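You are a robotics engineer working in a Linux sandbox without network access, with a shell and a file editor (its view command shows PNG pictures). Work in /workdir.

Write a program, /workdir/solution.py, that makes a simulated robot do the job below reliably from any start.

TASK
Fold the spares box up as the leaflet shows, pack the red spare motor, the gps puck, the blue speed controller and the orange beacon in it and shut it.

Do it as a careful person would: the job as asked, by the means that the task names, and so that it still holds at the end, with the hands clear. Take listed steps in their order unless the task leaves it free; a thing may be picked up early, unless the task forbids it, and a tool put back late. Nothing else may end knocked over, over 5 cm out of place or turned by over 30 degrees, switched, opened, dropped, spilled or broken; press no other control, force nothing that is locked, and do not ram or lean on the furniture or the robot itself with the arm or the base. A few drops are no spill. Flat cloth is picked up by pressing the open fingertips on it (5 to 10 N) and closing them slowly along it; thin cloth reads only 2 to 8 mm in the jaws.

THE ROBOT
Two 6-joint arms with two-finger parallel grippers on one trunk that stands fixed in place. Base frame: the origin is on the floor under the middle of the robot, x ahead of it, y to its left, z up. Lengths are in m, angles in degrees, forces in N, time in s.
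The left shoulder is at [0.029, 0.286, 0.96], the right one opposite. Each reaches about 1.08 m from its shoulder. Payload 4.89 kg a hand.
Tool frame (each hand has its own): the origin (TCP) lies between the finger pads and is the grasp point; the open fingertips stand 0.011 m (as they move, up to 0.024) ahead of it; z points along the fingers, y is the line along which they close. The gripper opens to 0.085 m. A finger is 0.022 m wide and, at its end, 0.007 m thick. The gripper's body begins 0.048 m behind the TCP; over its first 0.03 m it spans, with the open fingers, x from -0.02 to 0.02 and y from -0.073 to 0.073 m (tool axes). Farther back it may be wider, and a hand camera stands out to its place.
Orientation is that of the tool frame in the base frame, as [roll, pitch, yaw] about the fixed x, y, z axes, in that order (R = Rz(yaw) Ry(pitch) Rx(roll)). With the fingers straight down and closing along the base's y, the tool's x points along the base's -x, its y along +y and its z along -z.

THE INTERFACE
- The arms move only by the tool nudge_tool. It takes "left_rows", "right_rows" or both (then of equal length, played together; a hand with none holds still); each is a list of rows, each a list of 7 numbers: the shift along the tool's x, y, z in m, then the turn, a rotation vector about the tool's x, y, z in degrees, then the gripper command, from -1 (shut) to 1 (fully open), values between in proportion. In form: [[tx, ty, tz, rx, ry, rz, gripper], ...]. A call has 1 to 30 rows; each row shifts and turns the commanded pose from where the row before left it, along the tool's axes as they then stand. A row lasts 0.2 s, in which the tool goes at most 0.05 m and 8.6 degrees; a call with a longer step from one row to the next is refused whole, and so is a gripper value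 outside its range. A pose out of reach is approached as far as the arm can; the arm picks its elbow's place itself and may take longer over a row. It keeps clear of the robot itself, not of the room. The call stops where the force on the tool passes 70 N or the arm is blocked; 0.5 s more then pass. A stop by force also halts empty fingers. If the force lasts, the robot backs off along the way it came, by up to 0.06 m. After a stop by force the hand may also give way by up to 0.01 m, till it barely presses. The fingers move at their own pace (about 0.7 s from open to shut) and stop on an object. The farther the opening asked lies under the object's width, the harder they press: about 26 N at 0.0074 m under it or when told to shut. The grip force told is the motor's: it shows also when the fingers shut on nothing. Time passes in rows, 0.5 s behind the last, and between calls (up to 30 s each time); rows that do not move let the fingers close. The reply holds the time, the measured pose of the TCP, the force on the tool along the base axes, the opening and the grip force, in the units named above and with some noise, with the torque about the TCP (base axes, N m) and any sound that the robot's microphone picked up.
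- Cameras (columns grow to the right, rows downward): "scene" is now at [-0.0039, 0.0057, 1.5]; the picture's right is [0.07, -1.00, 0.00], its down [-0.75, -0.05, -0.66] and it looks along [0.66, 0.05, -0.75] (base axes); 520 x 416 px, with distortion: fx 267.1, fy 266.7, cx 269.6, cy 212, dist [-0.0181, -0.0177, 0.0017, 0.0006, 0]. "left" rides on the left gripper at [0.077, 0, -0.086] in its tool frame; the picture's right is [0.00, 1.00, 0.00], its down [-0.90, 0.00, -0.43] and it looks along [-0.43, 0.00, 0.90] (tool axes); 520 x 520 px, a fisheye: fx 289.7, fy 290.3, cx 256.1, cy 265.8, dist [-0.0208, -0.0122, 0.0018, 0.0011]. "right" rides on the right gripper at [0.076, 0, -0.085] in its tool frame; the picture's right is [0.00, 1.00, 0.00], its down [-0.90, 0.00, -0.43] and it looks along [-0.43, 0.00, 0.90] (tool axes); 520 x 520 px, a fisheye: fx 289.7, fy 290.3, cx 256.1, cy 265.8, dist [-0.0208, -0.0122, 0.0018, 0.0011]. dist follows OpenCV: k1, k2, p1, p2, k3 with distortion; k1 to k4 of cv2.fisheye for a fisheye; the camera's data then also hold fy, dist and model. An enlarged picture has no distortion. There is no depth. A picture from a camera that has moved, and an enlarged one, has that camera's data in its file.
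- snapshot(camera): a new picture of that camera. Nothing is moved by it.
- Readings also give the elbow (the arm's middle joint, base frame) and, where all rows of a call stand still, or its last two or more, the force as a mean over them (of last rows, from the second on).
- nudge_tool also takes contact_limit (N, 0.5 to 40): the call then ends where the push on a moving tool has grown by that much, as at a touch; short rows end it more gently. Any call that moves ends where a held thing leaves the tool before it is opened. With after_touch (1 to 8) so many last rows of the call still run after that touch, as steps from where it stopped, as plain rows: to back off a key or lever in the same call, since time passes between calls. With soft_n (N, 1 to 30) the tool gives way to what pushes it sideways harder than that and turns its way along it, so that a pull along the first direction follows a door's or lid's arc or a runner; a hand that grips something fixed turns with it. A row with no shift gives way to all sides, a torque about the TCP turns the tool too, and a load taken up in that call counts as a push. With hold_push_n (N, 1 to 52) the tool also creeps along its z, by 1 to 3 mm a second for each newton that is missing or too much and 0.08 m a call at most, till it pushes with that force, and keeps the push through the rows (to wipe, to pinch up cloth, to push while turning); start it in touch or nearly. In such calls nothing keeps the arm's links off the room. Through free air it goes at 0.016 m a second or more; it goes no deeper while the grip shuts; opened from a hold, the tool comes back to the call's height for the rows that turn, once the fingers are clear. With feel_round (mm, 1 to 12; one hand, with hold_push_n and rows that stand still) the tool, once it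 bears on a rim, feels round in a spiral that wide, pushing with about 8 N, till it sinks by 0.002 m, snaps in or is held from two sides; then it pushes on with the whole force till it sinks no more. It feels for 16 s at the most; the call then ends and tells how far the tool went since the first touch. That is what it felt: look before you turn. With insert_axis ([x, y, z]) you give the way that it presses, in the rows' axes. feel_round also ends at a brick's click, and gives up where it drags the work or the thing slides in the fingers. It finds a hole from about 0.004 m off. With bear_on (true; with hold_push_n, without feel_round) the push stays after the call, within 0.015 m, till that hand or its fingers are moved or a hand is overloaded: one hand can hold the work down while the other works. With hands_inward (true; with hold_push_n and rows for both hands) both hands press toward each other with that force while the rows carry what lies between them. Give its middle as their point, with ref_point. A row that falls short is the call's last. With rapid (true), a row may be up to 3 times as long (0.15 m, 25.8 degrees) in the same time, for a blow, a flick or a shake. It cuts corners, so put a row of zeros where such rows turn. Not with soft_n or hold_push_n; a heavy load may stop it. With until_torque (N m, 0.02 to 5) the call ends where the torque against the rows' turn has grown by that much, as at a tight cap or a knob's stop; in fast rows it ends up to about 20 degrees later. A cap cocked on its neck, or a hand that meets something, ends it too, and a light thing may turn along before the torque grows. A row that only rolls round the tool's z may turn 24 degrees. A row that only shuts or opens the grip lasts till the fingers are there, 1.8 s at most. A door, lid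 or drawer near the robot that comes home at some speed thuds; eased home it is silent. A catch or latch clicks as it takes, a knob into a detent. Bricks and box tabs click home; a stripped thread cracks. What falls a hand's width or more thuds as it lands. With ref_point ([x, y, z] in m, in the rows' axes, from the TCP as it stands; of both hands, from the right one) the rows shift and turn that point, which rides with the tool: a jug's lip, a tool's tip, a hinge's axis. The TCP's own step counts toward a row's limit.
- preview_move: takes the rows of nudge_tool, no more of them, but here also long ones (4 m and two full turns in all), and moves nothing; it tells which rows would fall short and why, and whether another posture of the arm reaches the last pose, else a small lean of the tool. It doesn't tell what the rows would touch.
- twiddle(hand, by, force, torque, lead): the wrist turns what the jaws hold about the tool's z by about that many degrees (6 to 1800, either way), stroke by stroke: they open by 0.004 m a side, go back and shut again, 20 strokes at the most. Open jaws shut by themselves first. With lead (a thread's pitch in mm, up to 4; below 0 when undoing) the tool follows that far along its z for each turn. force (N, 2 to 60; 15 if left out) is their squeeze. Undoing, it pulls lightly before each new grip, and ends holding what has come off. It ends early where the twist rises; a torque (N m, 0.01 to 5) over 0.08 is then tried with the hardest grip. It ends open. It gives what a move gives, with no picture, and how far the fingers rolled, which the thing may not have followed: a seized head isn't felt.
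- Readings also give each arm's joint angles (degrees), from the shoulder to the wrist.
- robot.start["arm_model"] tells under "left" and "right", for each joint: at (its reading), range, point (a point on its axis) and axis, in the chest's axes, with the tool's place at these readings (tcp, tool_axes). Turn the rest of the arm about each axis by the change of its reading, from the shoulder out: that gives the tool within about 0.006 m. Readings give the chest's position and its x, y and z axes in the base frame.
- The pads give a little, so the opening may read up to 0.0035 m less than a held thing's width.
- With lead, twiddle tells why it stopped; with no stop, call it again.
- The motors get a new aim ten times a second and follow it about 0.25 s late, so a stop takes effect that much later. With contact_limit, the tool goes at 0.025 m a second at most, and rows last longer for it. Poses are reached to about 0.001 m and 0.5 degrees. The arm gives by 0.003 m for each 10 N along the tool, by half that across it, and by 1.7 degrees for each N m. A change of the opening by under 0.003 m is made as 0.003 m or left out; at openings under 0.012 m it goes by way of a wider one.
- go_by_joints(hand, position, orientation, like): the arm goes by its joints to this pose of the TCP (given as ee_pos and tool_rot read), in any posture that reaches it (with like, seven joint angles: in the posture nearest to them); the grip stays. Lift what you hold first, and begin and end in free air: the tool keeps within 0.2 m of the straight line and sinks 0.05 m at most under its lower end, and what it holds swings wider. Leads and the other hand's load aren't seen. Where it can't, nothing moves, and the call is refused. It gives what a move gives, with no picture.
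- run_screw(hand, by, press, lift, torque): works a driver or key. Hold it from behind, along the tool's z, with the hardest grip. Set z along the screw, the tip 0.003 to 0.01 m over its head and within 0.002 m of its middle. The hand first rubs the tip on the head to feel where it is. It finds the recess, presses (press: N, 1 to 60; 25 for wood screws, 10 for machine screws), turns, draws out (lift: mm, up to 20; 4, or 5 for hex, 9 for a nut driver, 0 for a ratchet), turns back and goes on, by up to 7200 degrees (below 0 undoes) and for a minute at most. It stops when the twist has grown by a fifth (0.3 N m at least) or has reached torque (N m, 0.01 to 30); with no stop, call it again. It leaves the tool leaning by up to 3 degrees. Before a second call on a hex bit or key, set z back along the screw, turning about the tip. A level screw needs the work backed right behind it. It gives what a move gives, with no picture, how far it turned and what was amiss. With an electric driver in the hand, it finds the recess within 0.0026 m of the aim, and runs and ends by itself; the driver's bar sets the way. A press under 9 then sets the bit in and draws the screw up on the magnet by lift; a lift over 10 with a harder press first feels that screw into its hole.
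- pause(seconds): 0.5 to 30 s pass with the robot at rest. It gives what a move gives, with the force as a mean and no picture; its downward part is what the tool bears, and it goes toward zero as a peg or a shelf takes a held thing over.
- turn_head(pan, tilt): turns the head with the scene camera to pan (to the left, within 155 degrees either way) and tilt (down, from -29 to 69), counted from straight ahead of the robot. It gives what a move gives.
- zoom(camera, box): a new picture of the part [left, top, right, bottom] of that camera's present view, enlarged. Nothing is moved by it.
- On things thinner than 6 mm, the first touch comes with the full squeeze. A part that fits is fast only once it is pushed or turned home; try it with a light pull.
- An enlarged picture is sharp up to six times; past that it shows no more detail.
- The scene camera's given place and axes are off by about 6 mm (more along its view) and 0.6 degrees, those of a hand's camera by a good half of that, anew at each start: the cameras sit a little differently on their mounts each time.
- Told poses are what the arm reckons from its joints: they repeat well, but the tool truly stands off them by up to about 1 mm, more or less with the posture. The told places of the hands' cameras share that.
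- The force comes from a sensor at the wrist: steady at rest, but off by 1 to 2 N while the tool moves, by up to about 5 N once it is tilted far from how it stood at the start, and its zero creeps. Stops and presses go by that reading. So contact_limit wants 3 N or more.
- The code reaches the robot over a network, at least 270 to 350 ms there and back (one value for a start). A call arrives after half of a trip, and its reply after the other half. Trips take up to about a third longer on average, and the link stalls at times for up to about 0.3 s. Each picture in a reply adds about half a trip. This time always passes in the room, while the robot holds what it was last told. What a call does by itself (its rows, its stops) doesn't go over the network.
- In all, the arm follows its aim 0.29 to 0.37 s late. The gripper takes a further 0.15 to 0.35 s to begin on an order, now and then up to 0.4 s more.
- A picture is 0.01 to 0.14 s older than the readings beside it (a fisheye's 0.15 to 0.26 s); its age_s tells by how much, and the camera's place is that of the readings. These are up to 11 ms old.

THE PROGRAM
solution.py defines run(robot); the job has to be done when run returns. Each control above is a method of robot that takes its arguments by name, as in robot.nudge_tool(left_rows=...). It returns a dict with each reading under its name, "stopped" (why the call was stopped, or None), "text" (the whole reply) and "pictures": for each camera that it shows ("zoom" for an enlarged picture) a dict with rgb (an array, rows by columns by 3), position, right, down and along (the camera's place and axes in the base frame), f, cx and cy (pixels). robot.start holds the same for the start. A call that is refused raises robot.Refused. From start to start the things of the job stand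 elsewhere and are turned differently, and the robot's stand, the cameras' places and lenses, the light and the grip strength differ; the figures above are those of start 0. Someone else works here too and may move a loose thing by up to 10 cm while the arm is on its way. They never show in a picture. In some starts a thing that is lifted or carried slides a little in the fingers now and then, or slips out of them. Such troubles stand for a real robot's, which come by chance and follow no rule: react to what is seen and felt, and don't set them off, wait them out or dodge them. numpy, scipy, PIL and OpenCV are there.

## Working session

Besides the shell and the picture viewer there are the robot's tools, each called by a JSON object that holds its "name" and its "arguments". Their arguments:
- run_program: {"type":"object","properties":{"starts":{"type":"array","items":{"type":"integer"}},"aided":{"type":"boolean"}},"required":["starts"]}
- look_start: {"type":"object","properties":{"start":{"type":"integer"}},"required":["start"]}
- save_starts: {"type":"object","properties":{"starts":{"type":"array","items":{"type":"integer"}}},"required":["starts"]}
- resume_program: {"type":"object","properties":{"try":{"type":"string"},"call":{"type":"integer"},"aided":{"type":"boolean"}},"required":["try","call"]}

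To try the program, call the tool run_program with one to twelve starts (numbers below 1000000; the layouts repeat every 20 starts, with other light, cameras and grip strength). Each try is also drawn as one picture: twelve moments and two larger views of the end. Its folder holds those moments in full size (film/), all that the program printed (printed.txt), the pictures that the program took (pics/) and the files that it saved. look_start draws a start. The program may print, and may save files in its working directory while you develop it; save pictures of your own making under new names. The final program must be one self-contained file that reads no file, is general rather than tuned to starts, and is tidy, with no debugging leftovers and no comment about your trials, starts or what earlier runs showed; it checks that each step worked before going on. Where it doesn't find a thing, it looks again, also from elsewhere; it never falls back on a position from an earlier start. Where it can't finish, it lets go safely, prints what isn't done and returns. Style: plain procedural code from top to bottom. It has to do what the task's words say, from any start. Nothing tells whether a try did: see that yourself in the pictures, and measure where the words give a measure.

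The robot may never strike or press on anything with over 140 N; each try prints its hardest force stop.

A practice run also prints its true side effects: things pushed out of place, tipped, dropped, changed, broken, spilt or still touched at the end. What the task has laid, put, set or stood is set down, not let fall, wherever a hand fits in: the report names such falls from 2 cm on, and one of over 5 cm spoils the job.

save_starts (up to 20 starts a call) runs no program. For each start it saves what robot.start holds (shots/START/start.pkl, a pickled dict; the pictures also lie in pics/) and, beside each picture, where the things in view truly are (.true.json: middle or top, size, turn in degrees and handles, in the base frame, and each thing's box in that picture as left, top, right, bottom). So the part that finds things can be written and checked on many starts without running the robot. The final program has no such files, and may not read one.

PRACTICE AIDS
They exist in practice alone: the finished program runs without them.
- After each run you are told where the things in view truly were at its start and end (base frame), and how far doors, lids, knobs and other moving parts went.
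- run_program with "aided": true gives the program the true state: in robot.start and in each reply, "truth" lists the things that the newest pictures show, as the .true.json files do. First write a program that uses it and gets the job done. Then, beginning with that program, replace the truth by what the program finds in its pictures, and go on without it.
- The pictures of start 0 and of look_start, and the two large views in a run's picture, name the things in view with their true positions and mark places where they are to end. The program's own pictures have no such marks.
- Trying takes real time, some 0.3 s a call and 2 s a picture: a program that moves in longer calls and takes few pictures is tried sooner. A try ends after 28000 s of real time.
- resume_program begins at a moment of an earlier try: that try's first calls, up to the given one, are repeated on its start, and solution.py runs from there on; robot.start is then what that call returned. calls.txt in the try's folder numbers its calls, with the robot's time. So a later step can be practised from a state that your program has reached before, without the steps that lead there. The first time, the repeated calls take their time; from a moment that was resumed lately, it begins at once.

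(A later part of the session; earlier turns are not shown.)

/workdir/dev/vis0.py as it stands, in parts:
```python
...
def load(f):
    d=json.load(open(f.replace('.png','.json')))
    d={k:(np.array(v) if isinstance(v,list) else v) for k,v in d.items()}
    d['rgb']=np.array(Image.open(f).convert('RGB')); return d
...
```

View /workdir/pics/m.png

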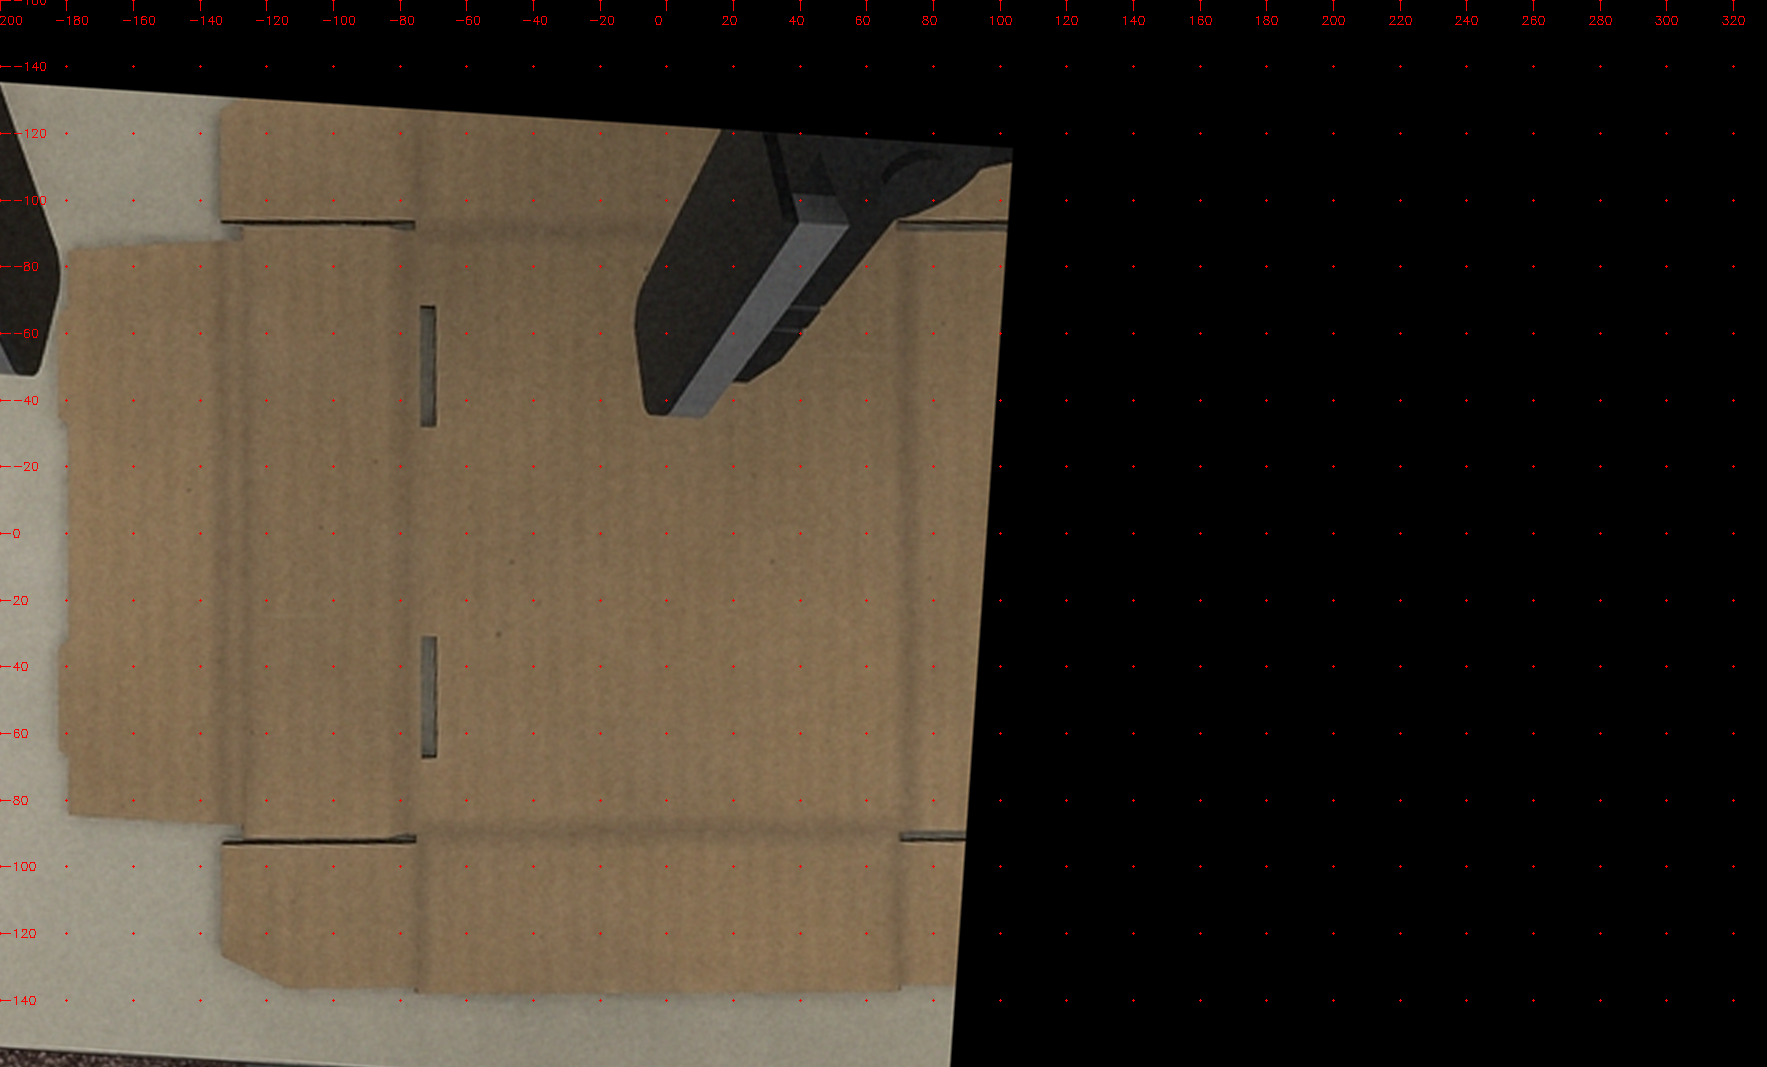

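```bash
cd /workdir; ls; ls dev; cat dev/vis0.py; cat dev/lib1.py
```

```text
__pycache__
dev
pics
runs
shots
solution.py
start0
b.sh
e.py
lib0.py
lib1.py
mont.py
s.sh
steps.py
top.py
vis0.py
import numpy as np, json, cv2
from PIL import Image
def load(f):
    d=json.load(open(f.replace('.png','.json')))
    d={k:(np.array(v) if isinstance(v,list) else v) for k,v in d.items()}
    d['rgb']=np.array(Image.open(f).convert('RGB')); return d
def project(pic,P):
    q=np.asarray(P,float)-pic['position']
    x,y,z=q@pic['right'],q@pic['down'],q@pic['along']
    m=pic.get('model'); f=pic['f']; fy=pic.get('fy',f)
    if m=='fisheye':
        k=pic['dist']; r=np.hypot(x,y)+1e-12; t=np.arctan2(r,z)
        s=t*(1+k[0]*t**2+k[1]*t**4+k[2]*t**6+k[3]*t**8)/r
        u,v=x*s,y*s
    else:
        u,v=x/z,y/z
        if m=='radial':
            k=pic['dist']; r2=u*u+v*v; s=1+k[0]*r2+k[1]*r2**2+k[4]*r2**3
            u,v=u*s+2*k[2]*u*v+k[3]*(r2+2*u*u),v*s+k[2]*(r2+2*v*v)+2*k[3]*u*v
    return np.stack([f*u+pic['cx'],fy*v+pic['cy']],-1)
def ortho(pic,c,yaw,xr,yr,res,z):
    X,Y=np.meshgrid(np.arange(xr[0],xr[1],res),np.arange(yr[0],yr[1],res),indexing='ij')
    cs,sn=np.cos(yaw),np.sin(yaw)
    P=np.stack([c[0]+cs*X-sn*Y,c[1]+sn*X+cs*Y,np.full_like(X,z)],-1)
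    uv=project(pic,P).astype(np.float32)
    return cv2.remap(pic['rgb'],uv[...,0],uv[...,1],cv2.INTER_CUBIC)
import numpy as np, time
np.set_printoptions(suppress=True)
from scipy.spatial.transform import Rotation as Rot
S={}; CMD={}; GRIP={'left':1,'right':1}; BOX={}
TABLE=0.74
def meas(h,r=None):
    r=r or S['r']
    return np.array(r[h+'_ee_pos'],float), Rot.from_euler('xyz',r[h+'_tool_rot'],degrees=True).as_matrix()
def init(robot):
    S['robot']=robot; S['r']=robot.start
    if 'left_ee_pos' not in robot.start: S['r']=robot.pause(seconds=0.5)
    for h in ('left','right'):
        CMD[h]=meas(h); w=S['r'][h+'_gripper_width']; GRIP[h]=-1 if w<0.004 else min(1,w/0.0425-1)
def Rz(a): return Rot.from_euler('z',a,degrees=True).as_matrix()
def Rx(a): return Rot.from_euler('x',a,degrees=True).as_matrix()
def Ry(a): return Rot.from_euler('y',a,degrees=True).as_matrix()
def setbox(x,y,yaw): BOX['p']=np.array([x,y,TABLE]); BOX['R']=Rz(yaw)
def tool(z,x):
    z=np.array(z,float); z/=np.linalg.norm(z); x=np.array(x,float); x=x-z*(x@z); x/=np.linalg.norm(x)
    return np.column_stack([x,np.cross(z,x),z])
def tipz(g):
    w=(g+1)*0.0425
    return 0.0238-0.057+np.sqrt(0.0571**2-(w/2-0.0055)**2)+0.0002
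def B(p,R,off=(0,0,0),g=-1):
    """box-frame point (mm) of the tip feature `off` (mm, tool axes from tip centre) -> TCP pose"""
    Rw=BOX['R']@R
    return (BOX['p']+BOX['R']@np.array(p,float)/1000-Rw@(np.array(off,float)/1000+[0,0,tipz(g)]),Rw,g)
def tipbox(h,off=(0,0,0),pose=None):
    p,R=pose or meas(h)
    return BOX['R'].T@(p+R@(np.array(off,float)/1000+[0,0,tipz(GRIP[h])])-BOX['p'])*1000
def seg(a,b,step=0.04,turn=8.0,n=None):
    p0,R0=a[:2]; p1,R1,g=b
    v=Rot.from_matrix(R0.T@R1).as_rotvec()
    n=n or max(1,int(np.ceil(max(np.linalg.norm(p1-p0)/step,np.degrees(np.linalg.norm(v))/turn)-1e-9)))
    return [(p0+(p1-p0)*k/n,R0@Rot.from_rotvec(v*k/n).as_matrix(),g) for k in range(1,n+1)]
def rows(a,path):
    out=[]
    for b in path:
        out.append([*map(float,a[1].T@(b[0]-a[0])),*map(float,Rot.from_matrix(a[1].T@b[1]).as_rotvec(degrees=True)),float(b[2])]); a=b
    return out
def force(h):
    r=S['r']; return np.array(r.get(h+'_mean force',r[h+'_contact_force']),float)
def show(tag,hs=('left','right')):
    r=S['r']; s=f"[{S.get('n',0)}] {tag}"
    for h in hs:
        e=BOX['R'].T@(meas(h)[0]-CMD[h][0])*1000
        f=lambda v:','.join('%.1f'%x for x in v); s+=f" |{h[0]} {f(tipbox(h))} e {f(e)} F {f(BOX['R'].T@(force(h)-ZERO[h]))} w{r[h+'_gripper_width']*1000:.0f}"
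    if r['stopped']: s+=' STOP '+('touch' if 'as was asked' in r['stopped'] else r['stopped'][:150])
    for l in r['text'].split('\n'):
        if any(k in l for k in ('sound','heard','click','short','thud')): s+=' ## '+l[:200]
    print(s)
def move(tag='',step=0.04,turn=8.0,still=0,quiet=False,left=None,right=None,**kw):
    P={}
    for h,w in (('left',left),('right',right)):
        if w is not None: P[h]=[w] if isinstance(w,tuple) else list(w)
    N=max(map(len,P.values()))
    out={h:[] for h in P}; cur={h:CMD[h] for h in P}
    for k in range(N):
        tg={h:P[h][min(k,len(P[h])-1)] for h in P}
        n=max(len(seg(cur[h],tg[h],step,turn)) for h in P)
        for h in P: out[h]+=seg(cur[h],tg[h],n=n); cur[h]=tg[h]
    for h in P: out[h]+=[out[h][-1]]*still
    n=len(next(iter(out.values())))
    for i in range(0,n,30):
        r=S['r']=S['robot'].nudge_tool(**{h+'_rows':rows(CMD[h],out[h][i:i+30]) for h in P},**kw); S['n']=S.get('n',0)+1
        if 'out of reach' in r['text']:
            show(tag,list(P)); raise SystemExit('short')
        for h in P:
            ch=out[h][i:i+30]
            if r['stopped']:
                pts=[CMD[h]]+ch; m=meas(h)[0]; best=None
                for a,b in zip(pts,pts[1:]):
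                    d=b[0]-a[0]; t=np.clip((m-a[0])@d/max(d@d,1e-12),0,1); e=np.linalg.norm(a[0]+t*d-m)
                    if best is None or e<best[0]: best=(e,a[0]+t*d,a[1]@Rot.from_rotvec(t*Rot.from_matrix(a[1].T@b[1]).as_rotvec()).as_matrix(),b[2])
                CMD[h]=best[1:3] if best[0]<0.004 else meas(h); GRIP[h]=best[3]
            else: CMD[h]=ch[-1][:2]; GRIP[h]=ch[-1][2]
        if r['stopped']: break
    if not quiet: show(tag,list(P))
    return r['stopped']
def rel(h,d,g=None):
    return (CMD[h][0]+BOX['R']@np.array(d,float)/1000,CMD[h][1],GRIP[h] if g is None else g)
def look(tag='',cam='scene',size=0.2,at=(0,0,20)):
    robot=S['robot']
    if cam=='scene':
        sc=S.get('sc')
        if sc is None: sc=S['sc']=robot.snapshot(camera='scene')['pictures']['scene']; S['n']=S.get('n',0)+1
        P=BOX['p']+BOX['R']@np.array(at)/1000
        uv=project(sc,P); w=size*sc['f']/np.linalg.norm(P-sc['position'])
        r=robot.zoom(camera='scene',box=[uv[0]-w,uv[1]-0.8*w,uv[0]+w,uv[1]+0.8*w])
    else: r=robot.snapshot(camera=cam)
    S['n']=S.get('n',0)+1
    T=r.get('truth') or []
    if isinstance(T,dict): T=T.get('things',[])
    N={t['name'].replace('spares box ',''):t for t in T}; s=''
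    for k,n in (('sides',('left side','right side')),('fe',('left front ear','right front ear')),('be',('left back ear','right back ear')),('front',('front wall','wall top','inner wall')),('back',('back wall','lid','lid flap')),('wings',('left lid wing','right lid wing'))):
        v=[N[q]['now'] if q in N else None for q in n]
        if any(x is not None and abs(x)>0.6 for x in v): s+=' %s '%k+'/'.join('?' if x is None else '%.0f'%x for x in v)
    if 'spares box' in N: t=N['spares box']; s+=' box %.0f,%.0f,%.0f y%.0f t%d'%(*(1000*np.array(t['centre'])),t['yaw'],t['tilt'])
    print(f"[{S['n']}] L {tag}:"+s)
    return r
def give(h,F):
    """shift of the commanded pose (box frame, mm) that makes the tool push with F (box frame)"""
    z=BOX['R'].T@CMD[h][1][:,2]; F=np.array(F,float)
    return 0.2*F+0.23*(F@z)*z
def bear(h,n,**kw):
    r=S['r']=S['robot'].nudge_tool(**{h+'_rows':[[0,0,0,0,0,0,GRIP[h]]]*4},hold_push_n=n,bear_on=True,insert_axis=[float(v) for v in -CMD[h][1][2]],**kw); S['n']+=1
    show('bear',[h])

def resync(h,d=(0,0,25)):
    move('',quiet=True,still=2,**{h:rel(h,d)}); CMD[h]=meas(h)

ZERO={'left':np.zeros(3),'right':np.zeros(3)}
def tare(h):
    move('',quiet=True,still=3,**{h:rel(h,[0,0,0])}); ZERO[h]=force(h)
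def lean(az,tilt,xaz):
    """tool pointing down, its body leaning by tilt toward box azimuth az, camera toward box azimuth xaz"""
    a,x=np.radians([az,xaz])
    return Rot.from_rotvec(np.radians(tilt)*np.array([-np.sin(a),np.cos(a),0])).as_matrix()@tool([0,0,-1],[np.cos(x),np.sin(x),0])
def low(R,g=-1):
    """offset of the lowest edge of the fingertips"""
    return (-11*np.sign(round(R[2,0],3)),0,0)
def split(h,R):
    z=R[:,2]; ax=np.cross([0,0,-1],z); s=np.linalg.norm(ax)
    v=ax/s*np.arctan2(s,-z[2]) if s>1e-9 else np.zeros(3)
    x=Rot.from_rotvec(-v).apply(R[:,0]); mid=150 if h=='left' else -150
    return v,(np.degrees(np.arctan2(x[1],x[0]))-mid+180)%360-180+mid
def swing(h,a,b,step=0.04,turn=8.0):
    (v0,r0),(v1,r1)=split(h,a[1]),split(h,b[1])
    n=max(1,int(np.ceil(max(np.linalg.norm(b[0]-a[0])/step,(abs(r1-r0)+np.degrees(np.linalg.norm(v1-v0)))/turn))))
    out=[]
    for t in np.arange(1,n+1)/n:
        r=np.radians(r0+(r1-r0)*t)
        out.append((a[0]+(b[0]-a[0])*t,Rot.from_rotvec(v0+(v1-v0)*t).as_matrix()@tool([0,0,-1],[np.cos(r),np.sin(r),0]),b[2]))
    return out
def travel(tag='',H=0.13,**goals):
    P={}
    for h,b in goals.items():
        p,R=CMD[h]; up=(np.array([p[0],p[1],max(p[2],TABLE+H)]),R,GRIP[h]); over=(np.array([b[0][0],b[0][1],max(b[0][2],TABLE+H)]),b[1],b[2])
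        P[h]=(seg(CMD[h],up),swing(h,up,over),seg(over,b,0.03))
    out={h:[] for h in P}
    for k in range(3):
        n=max(len(P[h][k]) for h in P)
        for h in P: out[h]+=P[h][k]+[P[h][k][-1]]*(n-len(P[h][k]))
    move(tag,step=0.05,turn=8.5,**out)
def hold(h,x,y,R,g,n):
    o=low(R)
    move('',quiet=True,**{h:B([x,y,-1],R,o,g)},step=0.002,contact_limit=4)
    move('',quiet=True,**{h:rel(h,give(h,[0,0,-0.8*n]))},step=0.004)
    bear(h,n)
def release(h):
    move('',quiet=True,still=1,**{h:rel(h,[0,0,25])})
    move('',quiet=True,still=1,**{h:rel(h,[0,0,5])}); CMD[h]=meas(h)
def truebox(r=None):
    r=r or look('pose')
    T={t['name']:t for t in r['truth']}
    M={'spares box':(0,0),'spares box front wall':(0,-76.6),'spares box back wall':(0,76.6),'spares box left side':(-91.5,0),'spares box right side':(91.5,0)}
    if abs(T.get('spares box back wall',{}).get('now',9))<3: M.update({'spares box lid':(0,125.6),'spares box lid flap':(0,268.7),'spares box left lid wing':(-87,197.4),'spares box right lid wing':(87,197.4)})
    a=np.array([complex(*M[n])/1000 for n in M if n in T]); b=np.array([complex(*T[n].get('pivot',T[n]['centre'])[:2]) for n in M if n in T])
    if len(a)<2: print('no truth'); return
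    q=((b-b.mean())*np.conj(a-a.mean())).sum(); q/=abs(q); c=b.mean()-q*a.mean()
    setbox(c.real,c.imag,np.degrees(np.angle(q))); print('box',round(c.real,4),round(c.imag,4),round(np.degrees(np.angle(q)),2),len(a))
def push_to(h,d,F,tag='push_to'):
    """shift along box direction d till the hand pushes with F"""
    d=np.array(d,float); total=0
    for k in range(6):
        f=-(BOX['R'].T@(force(h)-ZERO[h]))@d
        if abs(f-F)<2: break
        s=np.clip((F-f)/3.3,-3,3); total+=s
        move(tag,still=3,**{h:rel(h,d*s)})
    return total
```

```bash
cd /workdir; cat dev/steps.py; cat dev/e.py; cat dev/b.sh dev/s.sh dev/mont.py
```

```text
def side(s,push,holder):
    Rh=lean(90+90*s,30,0); Rp=lean(0,0,0); o=(-11*s,0,0)
    travel('side',**{holder:B([-40*s,0,12],Rh,low(Rh),1),push:B([147*s,0,8],Rp,o)})
    hold(holder,-40*s,0,Rh,1,45)
    tare(push)
    move('table',**{push:B([147*s,0,-3],Rp,o)},step=0.002,contact_limit=3)
    z=tipbox(push,o)[2]
    def at(t,r,d=0):
        t=np.radians(t); return B([s*(91.5+r*np.cos(t)+d*np.sin(t)),0,z+r*np.sin(t)-d*np.cos(t)],Rp,o)
    move('edge',**{push:[at(0,r) for r in (52,49,47,45.5,44)]+[at(t,44) for t in (0,4,9,15,22,30,38,46)]},still=1)
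    z=1.5
    move('over',**{push:[at(54,42),at(62,41,1)]+[at(t,40,1.5) for t in np.linspace(70,139,8)]},still=3)
    S['r']=S['robot'].pause(seconds=8); S['n']+=1; show('held',[push])
    move('',quiet=True,**{push:[at(t,42,1.5) for t in (120,100,80,60)]+[at(50,60)]})
    release(holder)
def ear(h,sx,sy,T,wait):
    R=lean(0,0,0)
    def at(t):
        t=np.radians(t); u=np.array([-np.sin(t),np.cos(t)]); n=np.array([np.cos(t),np.sin(t)])
        c=np.array([91.5,73.2])+38*u+(1.5+max(11*abs(n[0])+6.5*abs(n[1]),7.5*abs(n[0])+13*abs(n[1])))*n
        return B([sx*c[0],sy*c[1],20],R)
    travel('ear',H=0.10,**{h:B([sx*128,sy*111,20],R)})
    move('fold',**{h:[at(t) for t in np.linspace(0,T,14)]},step=0.012,still=3)
    S['r']=S['robot'].pause(seconds=wait); S['n']+=1
    move('',quiet=True,**{h:[at(t) for t in np.linspace(T,60,5)]})
def park(): travel('park',H=0.15,left=B([0,-300,200],lean(0,0,0)),right=B([0,330,200],lean(0,0,0)))
def chain(f,tau,d):
    """point (Y,z) on the outer face of the inner wall, d from its crease"""
    u=lambda a:np.array([-np.cos(np.radians(a)),np.sin(np.radians(a))])
    return np.array([-76.6,1.5])+49*u(f)+6.9*u(f+tau-10)+d*u(f+tau)+1.5*u(f+tau-90)
def front1(h,holder):
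    Rh=lean(90,25,90); Rp=lean(0,0,-90); o=(-11,0,0)
    travel('go',**{holder:B([0,28,12],Rh,low(Rh),1),h:B([0,-187,8],Rp,o)})
    hold(holder,0,28,Rh,1,40)
    tare(h)
    move('table',**{h:B([0,-187,-3],Rp,o)},step=0.002,contact_limit=3)
    z=tipbox(h,o)[2]
    move('edge',**{h:B([0,-177,z],Rp,o)},step=0.003,still=3)
    r0=100.4-push_to(h,[0,1,0],12)
    def at(t,r,l=0):
        t=np.radians(t); return B([0,-76.6-r*np.cos(t),z+r*np.sin(t)],lean(-90,l,-90),o)
    move('lift',**{h:[at(*a) for a in ((2,r0),(4,r0),(7,r0),(10,r0),(14,r0),(18,r0),(23,r0),(28,r0),(34,r0,-4),(40,r0,-8),(45,r0-1,-12),(50,r0-3,-15),(56,r0-7,-15),(62,r0-11,-10),(67,87,-9),(72,87,-8),(78,87,-6),(84,87,-5),(90,87,-2),(96,87,0),(101,86,0),(107,85,0))]})
def edge_start(h,at,r,F,d):
    """fingertip down on the table outside an edge at radius r, then against it with F; gives table z and radius"""
    tare(h)
    move('table',**{h:at(0,r+9,-3)},step=0.002,contact_limit=3)
    z=tipbox(h)[2]
    move('edge',**{h:at(0,r-1,z)},step=0.003,still=3)
    return z,r-1-push_to(h,d,F)
def back(h,holder):
    Rh=lean(90,40,90); o=(-11,0,0)
    def at(t,r,b=6.5):
        l=10-t/9; t=np.radians(t); return B([0,76.6-r*np.cos(t)+b*np.sin(t),1.5+r*np.sin(t)+b*np.cos(t)],lean(-90,l,-90),o)
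    travel('go',**{holder:B([0,108,14],Rh,low(Rh)),h:at(0,165)})
    hold(holder,0,108,Rh,-1,30)
    tare(h)
    move('edge',**{h:at(0,154)},step=0.003,still=3)
    r=154-push_to(h,[0,1,0],11)
    for a in ((2,5,9,14,20),(26,32,38,44,50),(56,62,68,74),(79,84,88)):
        move('lift',**{h:[at(t,r) for t in a]},still=2); look(str(a[-1]),size=0.25,at=(0,100,60))
    return at,r
def fold(h,c,az,w,xaz,T,wait,holder,hp,Rh,g):
    u=np.array([np.cos(np.radians(az)),np.sin(np.radians(az)),0]); R=lean(0,0,xaz); o=(-11*np.sign(np.cos(np.radians(az-xaz))),0,0)
    def at(t,r,z,d=0):
        t=np.radians(t); return B(np.array([*c,z+r*np.sin(t)-d*np.cos(t)])+u*(r*np.cos(t)+d*np.sin(t)),R,o)
    travel('go',H=0.18,**{holder:B([*hp,12],Rh,low(Rh),g),h:at(0,w+8,8)})
    hold(holder,*hp,Rh,g,42)
    z,r=edge_start(h,at,w,13,-u)
    move('lift',**{h:[at(t,r,z) for t in (4,9,15,22,30,38,46)]},still=1); look('46',at=(0,200,30))
    move('over',**{h:[at(54,r-1.5,1.5),at(62,r-2.5,1.5,1)]+[at(t,w-8,1.5,1.5) for t in np.linspace(70,T,10)]},still=3); look(str(T),at=(0,200,30))
    S['r']=S['robot'].pause(seconds=wait); S['n']+=1; show('held',[h])
    move('',quiet=True,**{h:[at(t,w-6,1.5,1.5) for t in np.linspace(T,45,7)]+[at(40,w+15,1.5)]}); look('rest',at=(0,200,30))
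    release(holder)
def wings():
    fold('right',(-87,211),180,40,0,172,6,'left',(65,205),lean(0,30,0),0.3)
    fold('left',(87,211),0,40,0,172,6,'right',(-33,205),lean(180,35,0),0.3)
def U(a): return np.array([0,np.cos(np.radians(a)),np.sin(np.radians(a))])
def flap(h,holder,T):
    fold(h,(0,268.7),90,39.3,90,T,6,holder,(0,140),lean(-90,10,-90),0.3)
def lower(h,phi,B1=48):
    def at(b,d,g): return B(np.array([0,76.6,1.5])+192.1*U(b)+d*U(b+phi),lean(90,90-b-phi,0),g=g)
    travel('go',H=0.18,**{h:at(0,50,-0.35)})
    move('in',**{h:at(0,17,-0.35)},step=0.02)
    move('pinch',**{h:at(0,17,-1)},still=5)
    for a in ((4,8,12,16,20),(25,30,35),(40,44,B1)):
        move('raise',**{h:[at(b,17,-1) for b in a]},still=1); look(str(a[-1]),size=0.25,at=(0,100,60))
    move('open',**{h:at(B1,17,-0.35)},still=4)
    move('out',**{h:at(B1,70,-0.35)},step=0.02)
def lidpose(b,l,r,tilt,x=0):
    d=np.radians(tilt-(180-b-l))
    return B(np.array([x,76.6,1.5])+49*U(b)+r*U(b+l)+(1.5+11*abs(np.sin(d)))*U(b+l-90),lean(90,tilt,90))
def shut(front,rear):
    L=lambda s:look(s,size=0.16,at=(0,0,70))
    W=46; g=W/42.5-1; H=np.array([0,78,50.5])
    def vee(e,phi,gap=0,d=23):
        """one finger on the flap, d from its crease, the other gap over the lid"""
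        drop=d*np.sin(np.radians(phi))-1.5*np.cos(np.radians(phi))+1.5+gap
        D=H+143*U(180-e)+d*U(180-e+phi)+1.5*U(90-e+phi)
        return B(D,lean(-90,np.degrees(np.arcsin(drop/W))-e,0),(0,W/2,0),g)
    def top(e,l,a=24): return B(H+(143-a)*U(180-e)+1.5*U(90-e),lean(-90,l,0),(0,-W/2,0),g)
    def edge(l,z,y=0): return B([0,-77.5+y,z],lean(-90,l,-90),(-4,0,0))
    travel('go',H=0.24,**{front:edge(20,62),rear:B([0,290,70],lean(90,30,90))})
    move('touch',**{front:edge(20,44)},step=0.002,contact_limit=4)
    z=tipbox(front,(-4,0,0))[2]
    move('press',**{front:edge(20,z-5,1)},step=0.003,still=2)
    move('up',**{rear:[lidpose(b,0,r,t) for b,r,t in ((25,116,30),(35,114,30),(45,112,30),(55,107,30),(65,100,27),(75,92,24),(85,85,21),(90,82,20))]+[lidpose(90,l,r,t) for l,r,t in ((8,80,20),(16,77,20),(24,75,22),(32,73,24),(40,72,26))]},step=0.025,still=1); L('l40')
    move('lean',**{front:[edge(20,z),edge(42,z)]},still=1)
    move('l67',**{rear:[lidpose(90,l,72,t) for l,t in ((46,30),(52,34),(57,38),(62,40),(67,40))]},still=1); L('l67')
    move('clear',**{front:[rel(front,[0,-12,8]),rel(front,[0,-50,25]),rel(front,[0,-60,80])]}); L('free')
    move('turn',**{front:swing(front,CMD[front],top(42,0,5))},step=0.05,turn=8.5)
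    move('take',**{front:[top(29,-3,20),vee(25,42),vee(22,42)]},step=0.008,still=2); L('take')
    stop=lambda y,z:B([0,y,z],lean(90,10,90),(-11,0,0))
    move('stop',**{rear:[rel(rear,[0,12,16]),stop(95,90),stop(92,40),stop(85,40),stop(79,40)]},step=0.02,still=2); L('stop')
    move('bend',**{front:[vee(22,p,gp) for p,gp in ((50,0),(58,0),(66,1),(74,2),(82,3))]},turn=5,still=2); L('82')
    move('bend',**{front:[vee(22,p,3) for p in (90,98,106)]},turn=5,still=2); L('bent')
    move('in',**{front:[vee(e,106,gp) for e,gp in ((20,3),(18,3),(16,3),(14,2),(12,0))]},still=2); L('in')
    move('down',**{front:[top(12,19,38),top(12,20,30),top(11,18)]},turn=5,still=2); L('11')
    move('down',**{front:[top(8,12),top(5,8),top(2,5),top(0,5),top(-0.7,5)]},turn=5,still=3); L('0')
    S['r']=S['robot'].pause(seconds=8); S['n']+=1
    move('off',**{front:[rel(front,[0,0,z]) for z in (3,6,10,20,40)]},still=3); L('off')
    move('off',**{rear:[rel(rear,[0,y,0]) for y in (3,6,10,20,40)]},still=3); L('off')
def run(robot):
    init(robot); setbox(0.5363,0.0773,-176.4)
    L=lambda s:look(s,size=0.22,at=(0,40,70))
    truebox(L('lowered'))
    shut('left','right')
    park(); L('end')
    robot.pause(seconds=20); L('end')
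cd /workdir; cat dev/vis0.py dev/lib1.py dev/steps.py dev/e.py > solution.py; python3 -m py_compile solution.py; date
cd /workdir; date; d=$(ls -d runs/* | tail -1); python3 dev/mont.py ${2:-5} ${3:-320} $(ls $d/pics/*.png | grep -v 000_ | grep -v scene | tail -$1); cut -c1-${4:-230} $d/printed.txt | head -${5:-0}
import sys,glob
from PIL import Image, ImageDraw
def mont(files,out,cols=3,size=520):
    rows=(len(files)+cols-1)//cols
    ims=[Image.open(f).convert('RGB') for f in files]
    h=max(int(i.size[1]*size/i.size[0]) for i in ims)
    W=Image.new('RGB',(cols*size,rows*h))
    for k,(f,im) in enumerate(zip(files,ims)):
        im=im.resize((size,int(im.size[1]*size/im.size[0])),Image.LANCZOS)
        ImageDraw.Draw(im).text((3,3),f.split('/')[-1],fill=(255,255,0))
        W.paste(im,((k%cols)*size,(k//cols)*h))
    W.save(out)
if __name__=='__main__':
    cols=int(sys.argv[1]); size=int(sys.argv[2]); mont(sys.argv[3:],'/workdir/pics/m.png',cols,size)
```

```bash
cd /workdir; ls shots/0 shots/0/pics; cat shots/2/pics/000_scene.true.json | python3 -c "
import json,sys
d=json.load(sys.stdin)
print(type(d))
T=d if isinstance(d,list) else d.get('things',d)
for t in T: print(t)
" | cut -c1-420; ls runs | tail -20; cat dev/top.py
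```

```text
shots/0:
pics
start.pkl

shots/0/pics:
000_left.json
000_left.png
000_left.true.json
000_right.json
000_right.png
000_right.true.json
000_scene.json
000_scene.png
000_scene.true.json
<class 'dict'>
{'name': 'spares box', 'centre': [0.529, 0.071, 0.741], 'size': [0.183, 0.153, 0.003], 'yaw': -176.0, 'tilt': 0, 'foot_top_z': [0.74, 0.743], 'box': [235, 206, 288, 255]}
{'name': 'red spare motor', 'centre': [0.662, -0.229, 0.751], 'size': [0.028, 0.028, 0.022], 'yaw': 39.0, 'tilt': 0, 'foot_top_z': [0.74, 0.762], 'box': [351, 196, 360, 205]}
{'name': 'spares box inside', 'top': [0.529, 0.069, 0.743], 'size': [0.156, 0.116], 'yaw': -176.0}
{'name': 'gps puck', 'centre': [0.754, -0.094, 0.749], 'size': [0.048, 0.048, 0.018], 'yaw': -155.0, 'tilt': 0, 'foot_top_z': [0.74, 0.757], 'box': [308, 173, 321, 185]}
{'name': 'blue speed controller', 'centre': [0.755, 0.121, 0.748], 'size': [0.052, 0.028, 0.017], 'yaw': 7.0, 'tilt': 0, 'foot_top_z': [0.74, 0.757], 'box': [250, 170, 258, 183]}
{'name': 'orange beacon', 'centre': [0.639, 0.31, 0.749], 'size': [0.044, 0.03, 0.018], 'yaw': -103.0, 'tilt': 0, 'foot_top_z': [0.74, 0.758], 'box': [186, 191, 202, 203]}
{'name': 'spares box lid flap', 'centre': [0.548, -0.217, 0.741], 'handles': [[0.548, -0.23, 0.741]], 'moves': 'turns', 'axis': [-1.0, -0.06, 0.0], 'pivot': [0.546, -0.197, 0.741], 'now': 0.0, 'shut_open': [90.0, 0.0], 'box': [345, 208, 366, 252]}
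{'name': 'spares box left lid wing', 'centre': [0.647, -0.122, 0.741], 'handles': [[0.662, -0.133, 0.741]], 'moves': 'turns', 'axis': [0.06, -1.0, 0.0], 'pivot': [0.629, -0.121, 0.741], 'now': 0.0, 'shut_open': [90.0, 0.0], 'box': [303, 198, 343, 208]}
{'name': 'spares box lid', 'centre': [0.542, -0.126, 0.741], 'moves': 'turns', 'axis': [-1.0, -0.06, 0.0], 'pivot': [0.537, -0.055, 0.741], 'now': 0.0, 'shut_open': [90.0, 0.0], 'box': [301, 207, 354, 254]}
{'name': 'spares box left front ear', 'centre': [0.638, 0.18, 0.741], 'handles': [[0.627, 0.202, 0.741]], 'moves': 'turns', 'axis': [1.0, 0.06, 0.0], 'pivot': [0.641, 0.151, 0.741], 'now': -0.0, 'shut_open': [90.0, 0.0], 'box': [223, 196, 242, 206]}
{'name': 'spares box left back ear', 'centre': [0.651, -0.022, 0.741], 'handles': [[0.643, -0.044, 0.741]], 'moves': 'turns', 'axis': [-1.0, -0.06, 0.0], 'pivot': [0.65, 0.005, 0.741], 'now': 0.0, 'shut_open': [90.0, 0.0], 'box': [285, 196, 302, 206]}
{'name': 'gps mast', 'centre': [0.827, 0.667, 0.79], 'size': [0.044, 0.044, 0.085], 'yaw': 90.0, 'tilt': 0, 'foot_top_z': [0.748, 0.833], 'box': [99, 136, 114, 154]}
{'name': 'spares box inner wall', 'centre': [0.519, 0.227, 0.741], 'handles': [[0.518, 0.243, 0.741]], 'moves': 'turns', 'axis': [1.0, 0.06, 0.0], 'pivot': [0.521, 0.203, 0.741], 'now': 0.0, 'shut_open': [90.0, 0.0], 'box': [200, 207, 223, 254]}
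{'name': 'spares box right lid wing', 'centre': [0.436, -0.136, 0.741], 'handles': [[0.423, -0.148, 0.741]], 'moves': 'turns', 'axis': [-0.06, 1.0, 0.0], 'pivot': [0.455, -0.132, 0.741], 'now': 0.0, 'shut_open': [90.0, 0.0], 'box': [307, 253, 351, 266]}
{'name': 'spares box wall top', 'centre': [0.521, 0.2, 0.741], 'moves': 'turns', 'axis': [1.0, 0.06, 0.0], 'pivot': [0.521, 0.196, 0.741], 'now': -0.0, 'shut_open': [90.0, 0.0], 'box': [216, 207, 224, 254]}
{'name': 'spares box back wall', 'centre': [0.536, -0.03, 0.741], 'moves': 'turns', 'axis': [-1.0, -0.06, 0.0], 'pivot': [0.534, -0.006, 0.741], 'now': -0.0, 'shut_open': [90.0, 0.0], 'box': [286, 207, 305, 255]}
017_start2
018_start2
019_start2
020_start2
021_start2
022_start2
023_start2
024_start2
025_start2
026_start2
027_start2
028_start2
029_start2
030_start2
031_start2
032_start2
033_start2
034_start2
035_start2
036_start2
import sys; sys.path.insert(0,'dev')
from vis0 import *
ims=[]
for s in range(20):
    p=load(f'shots/{s}/pics/000_scene.png')
    im=ortho(p,(0,0),np.pi,(-1.05,-0.2),(-0.55,0.55),0.0028,0.74).copy()
    for x in np.arange(0.3,1.01,0.1):
        v=int((1.05-x)/0.0028); cv2.line(im,(0,v),(12,v),(255,255,0),1); cv2.putText(im,'%.1f'%x,(14,v+4),0,0.35,(255,255,0))
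        for y in np.arange(-0.4,0.41,0.1): cv2.circle(im,(int((0.55-y)/0.0028),v),1,(255,0,0),-1)
    cv2.putText(im,str(s),(350,20),0,0.6,(0,255,255),2); ims.append(im)
Image.fromarray(np.vstack([np.hstack(ims[i:i+5]) for i in range(0,20,5)])).save('pics/top.png')
```

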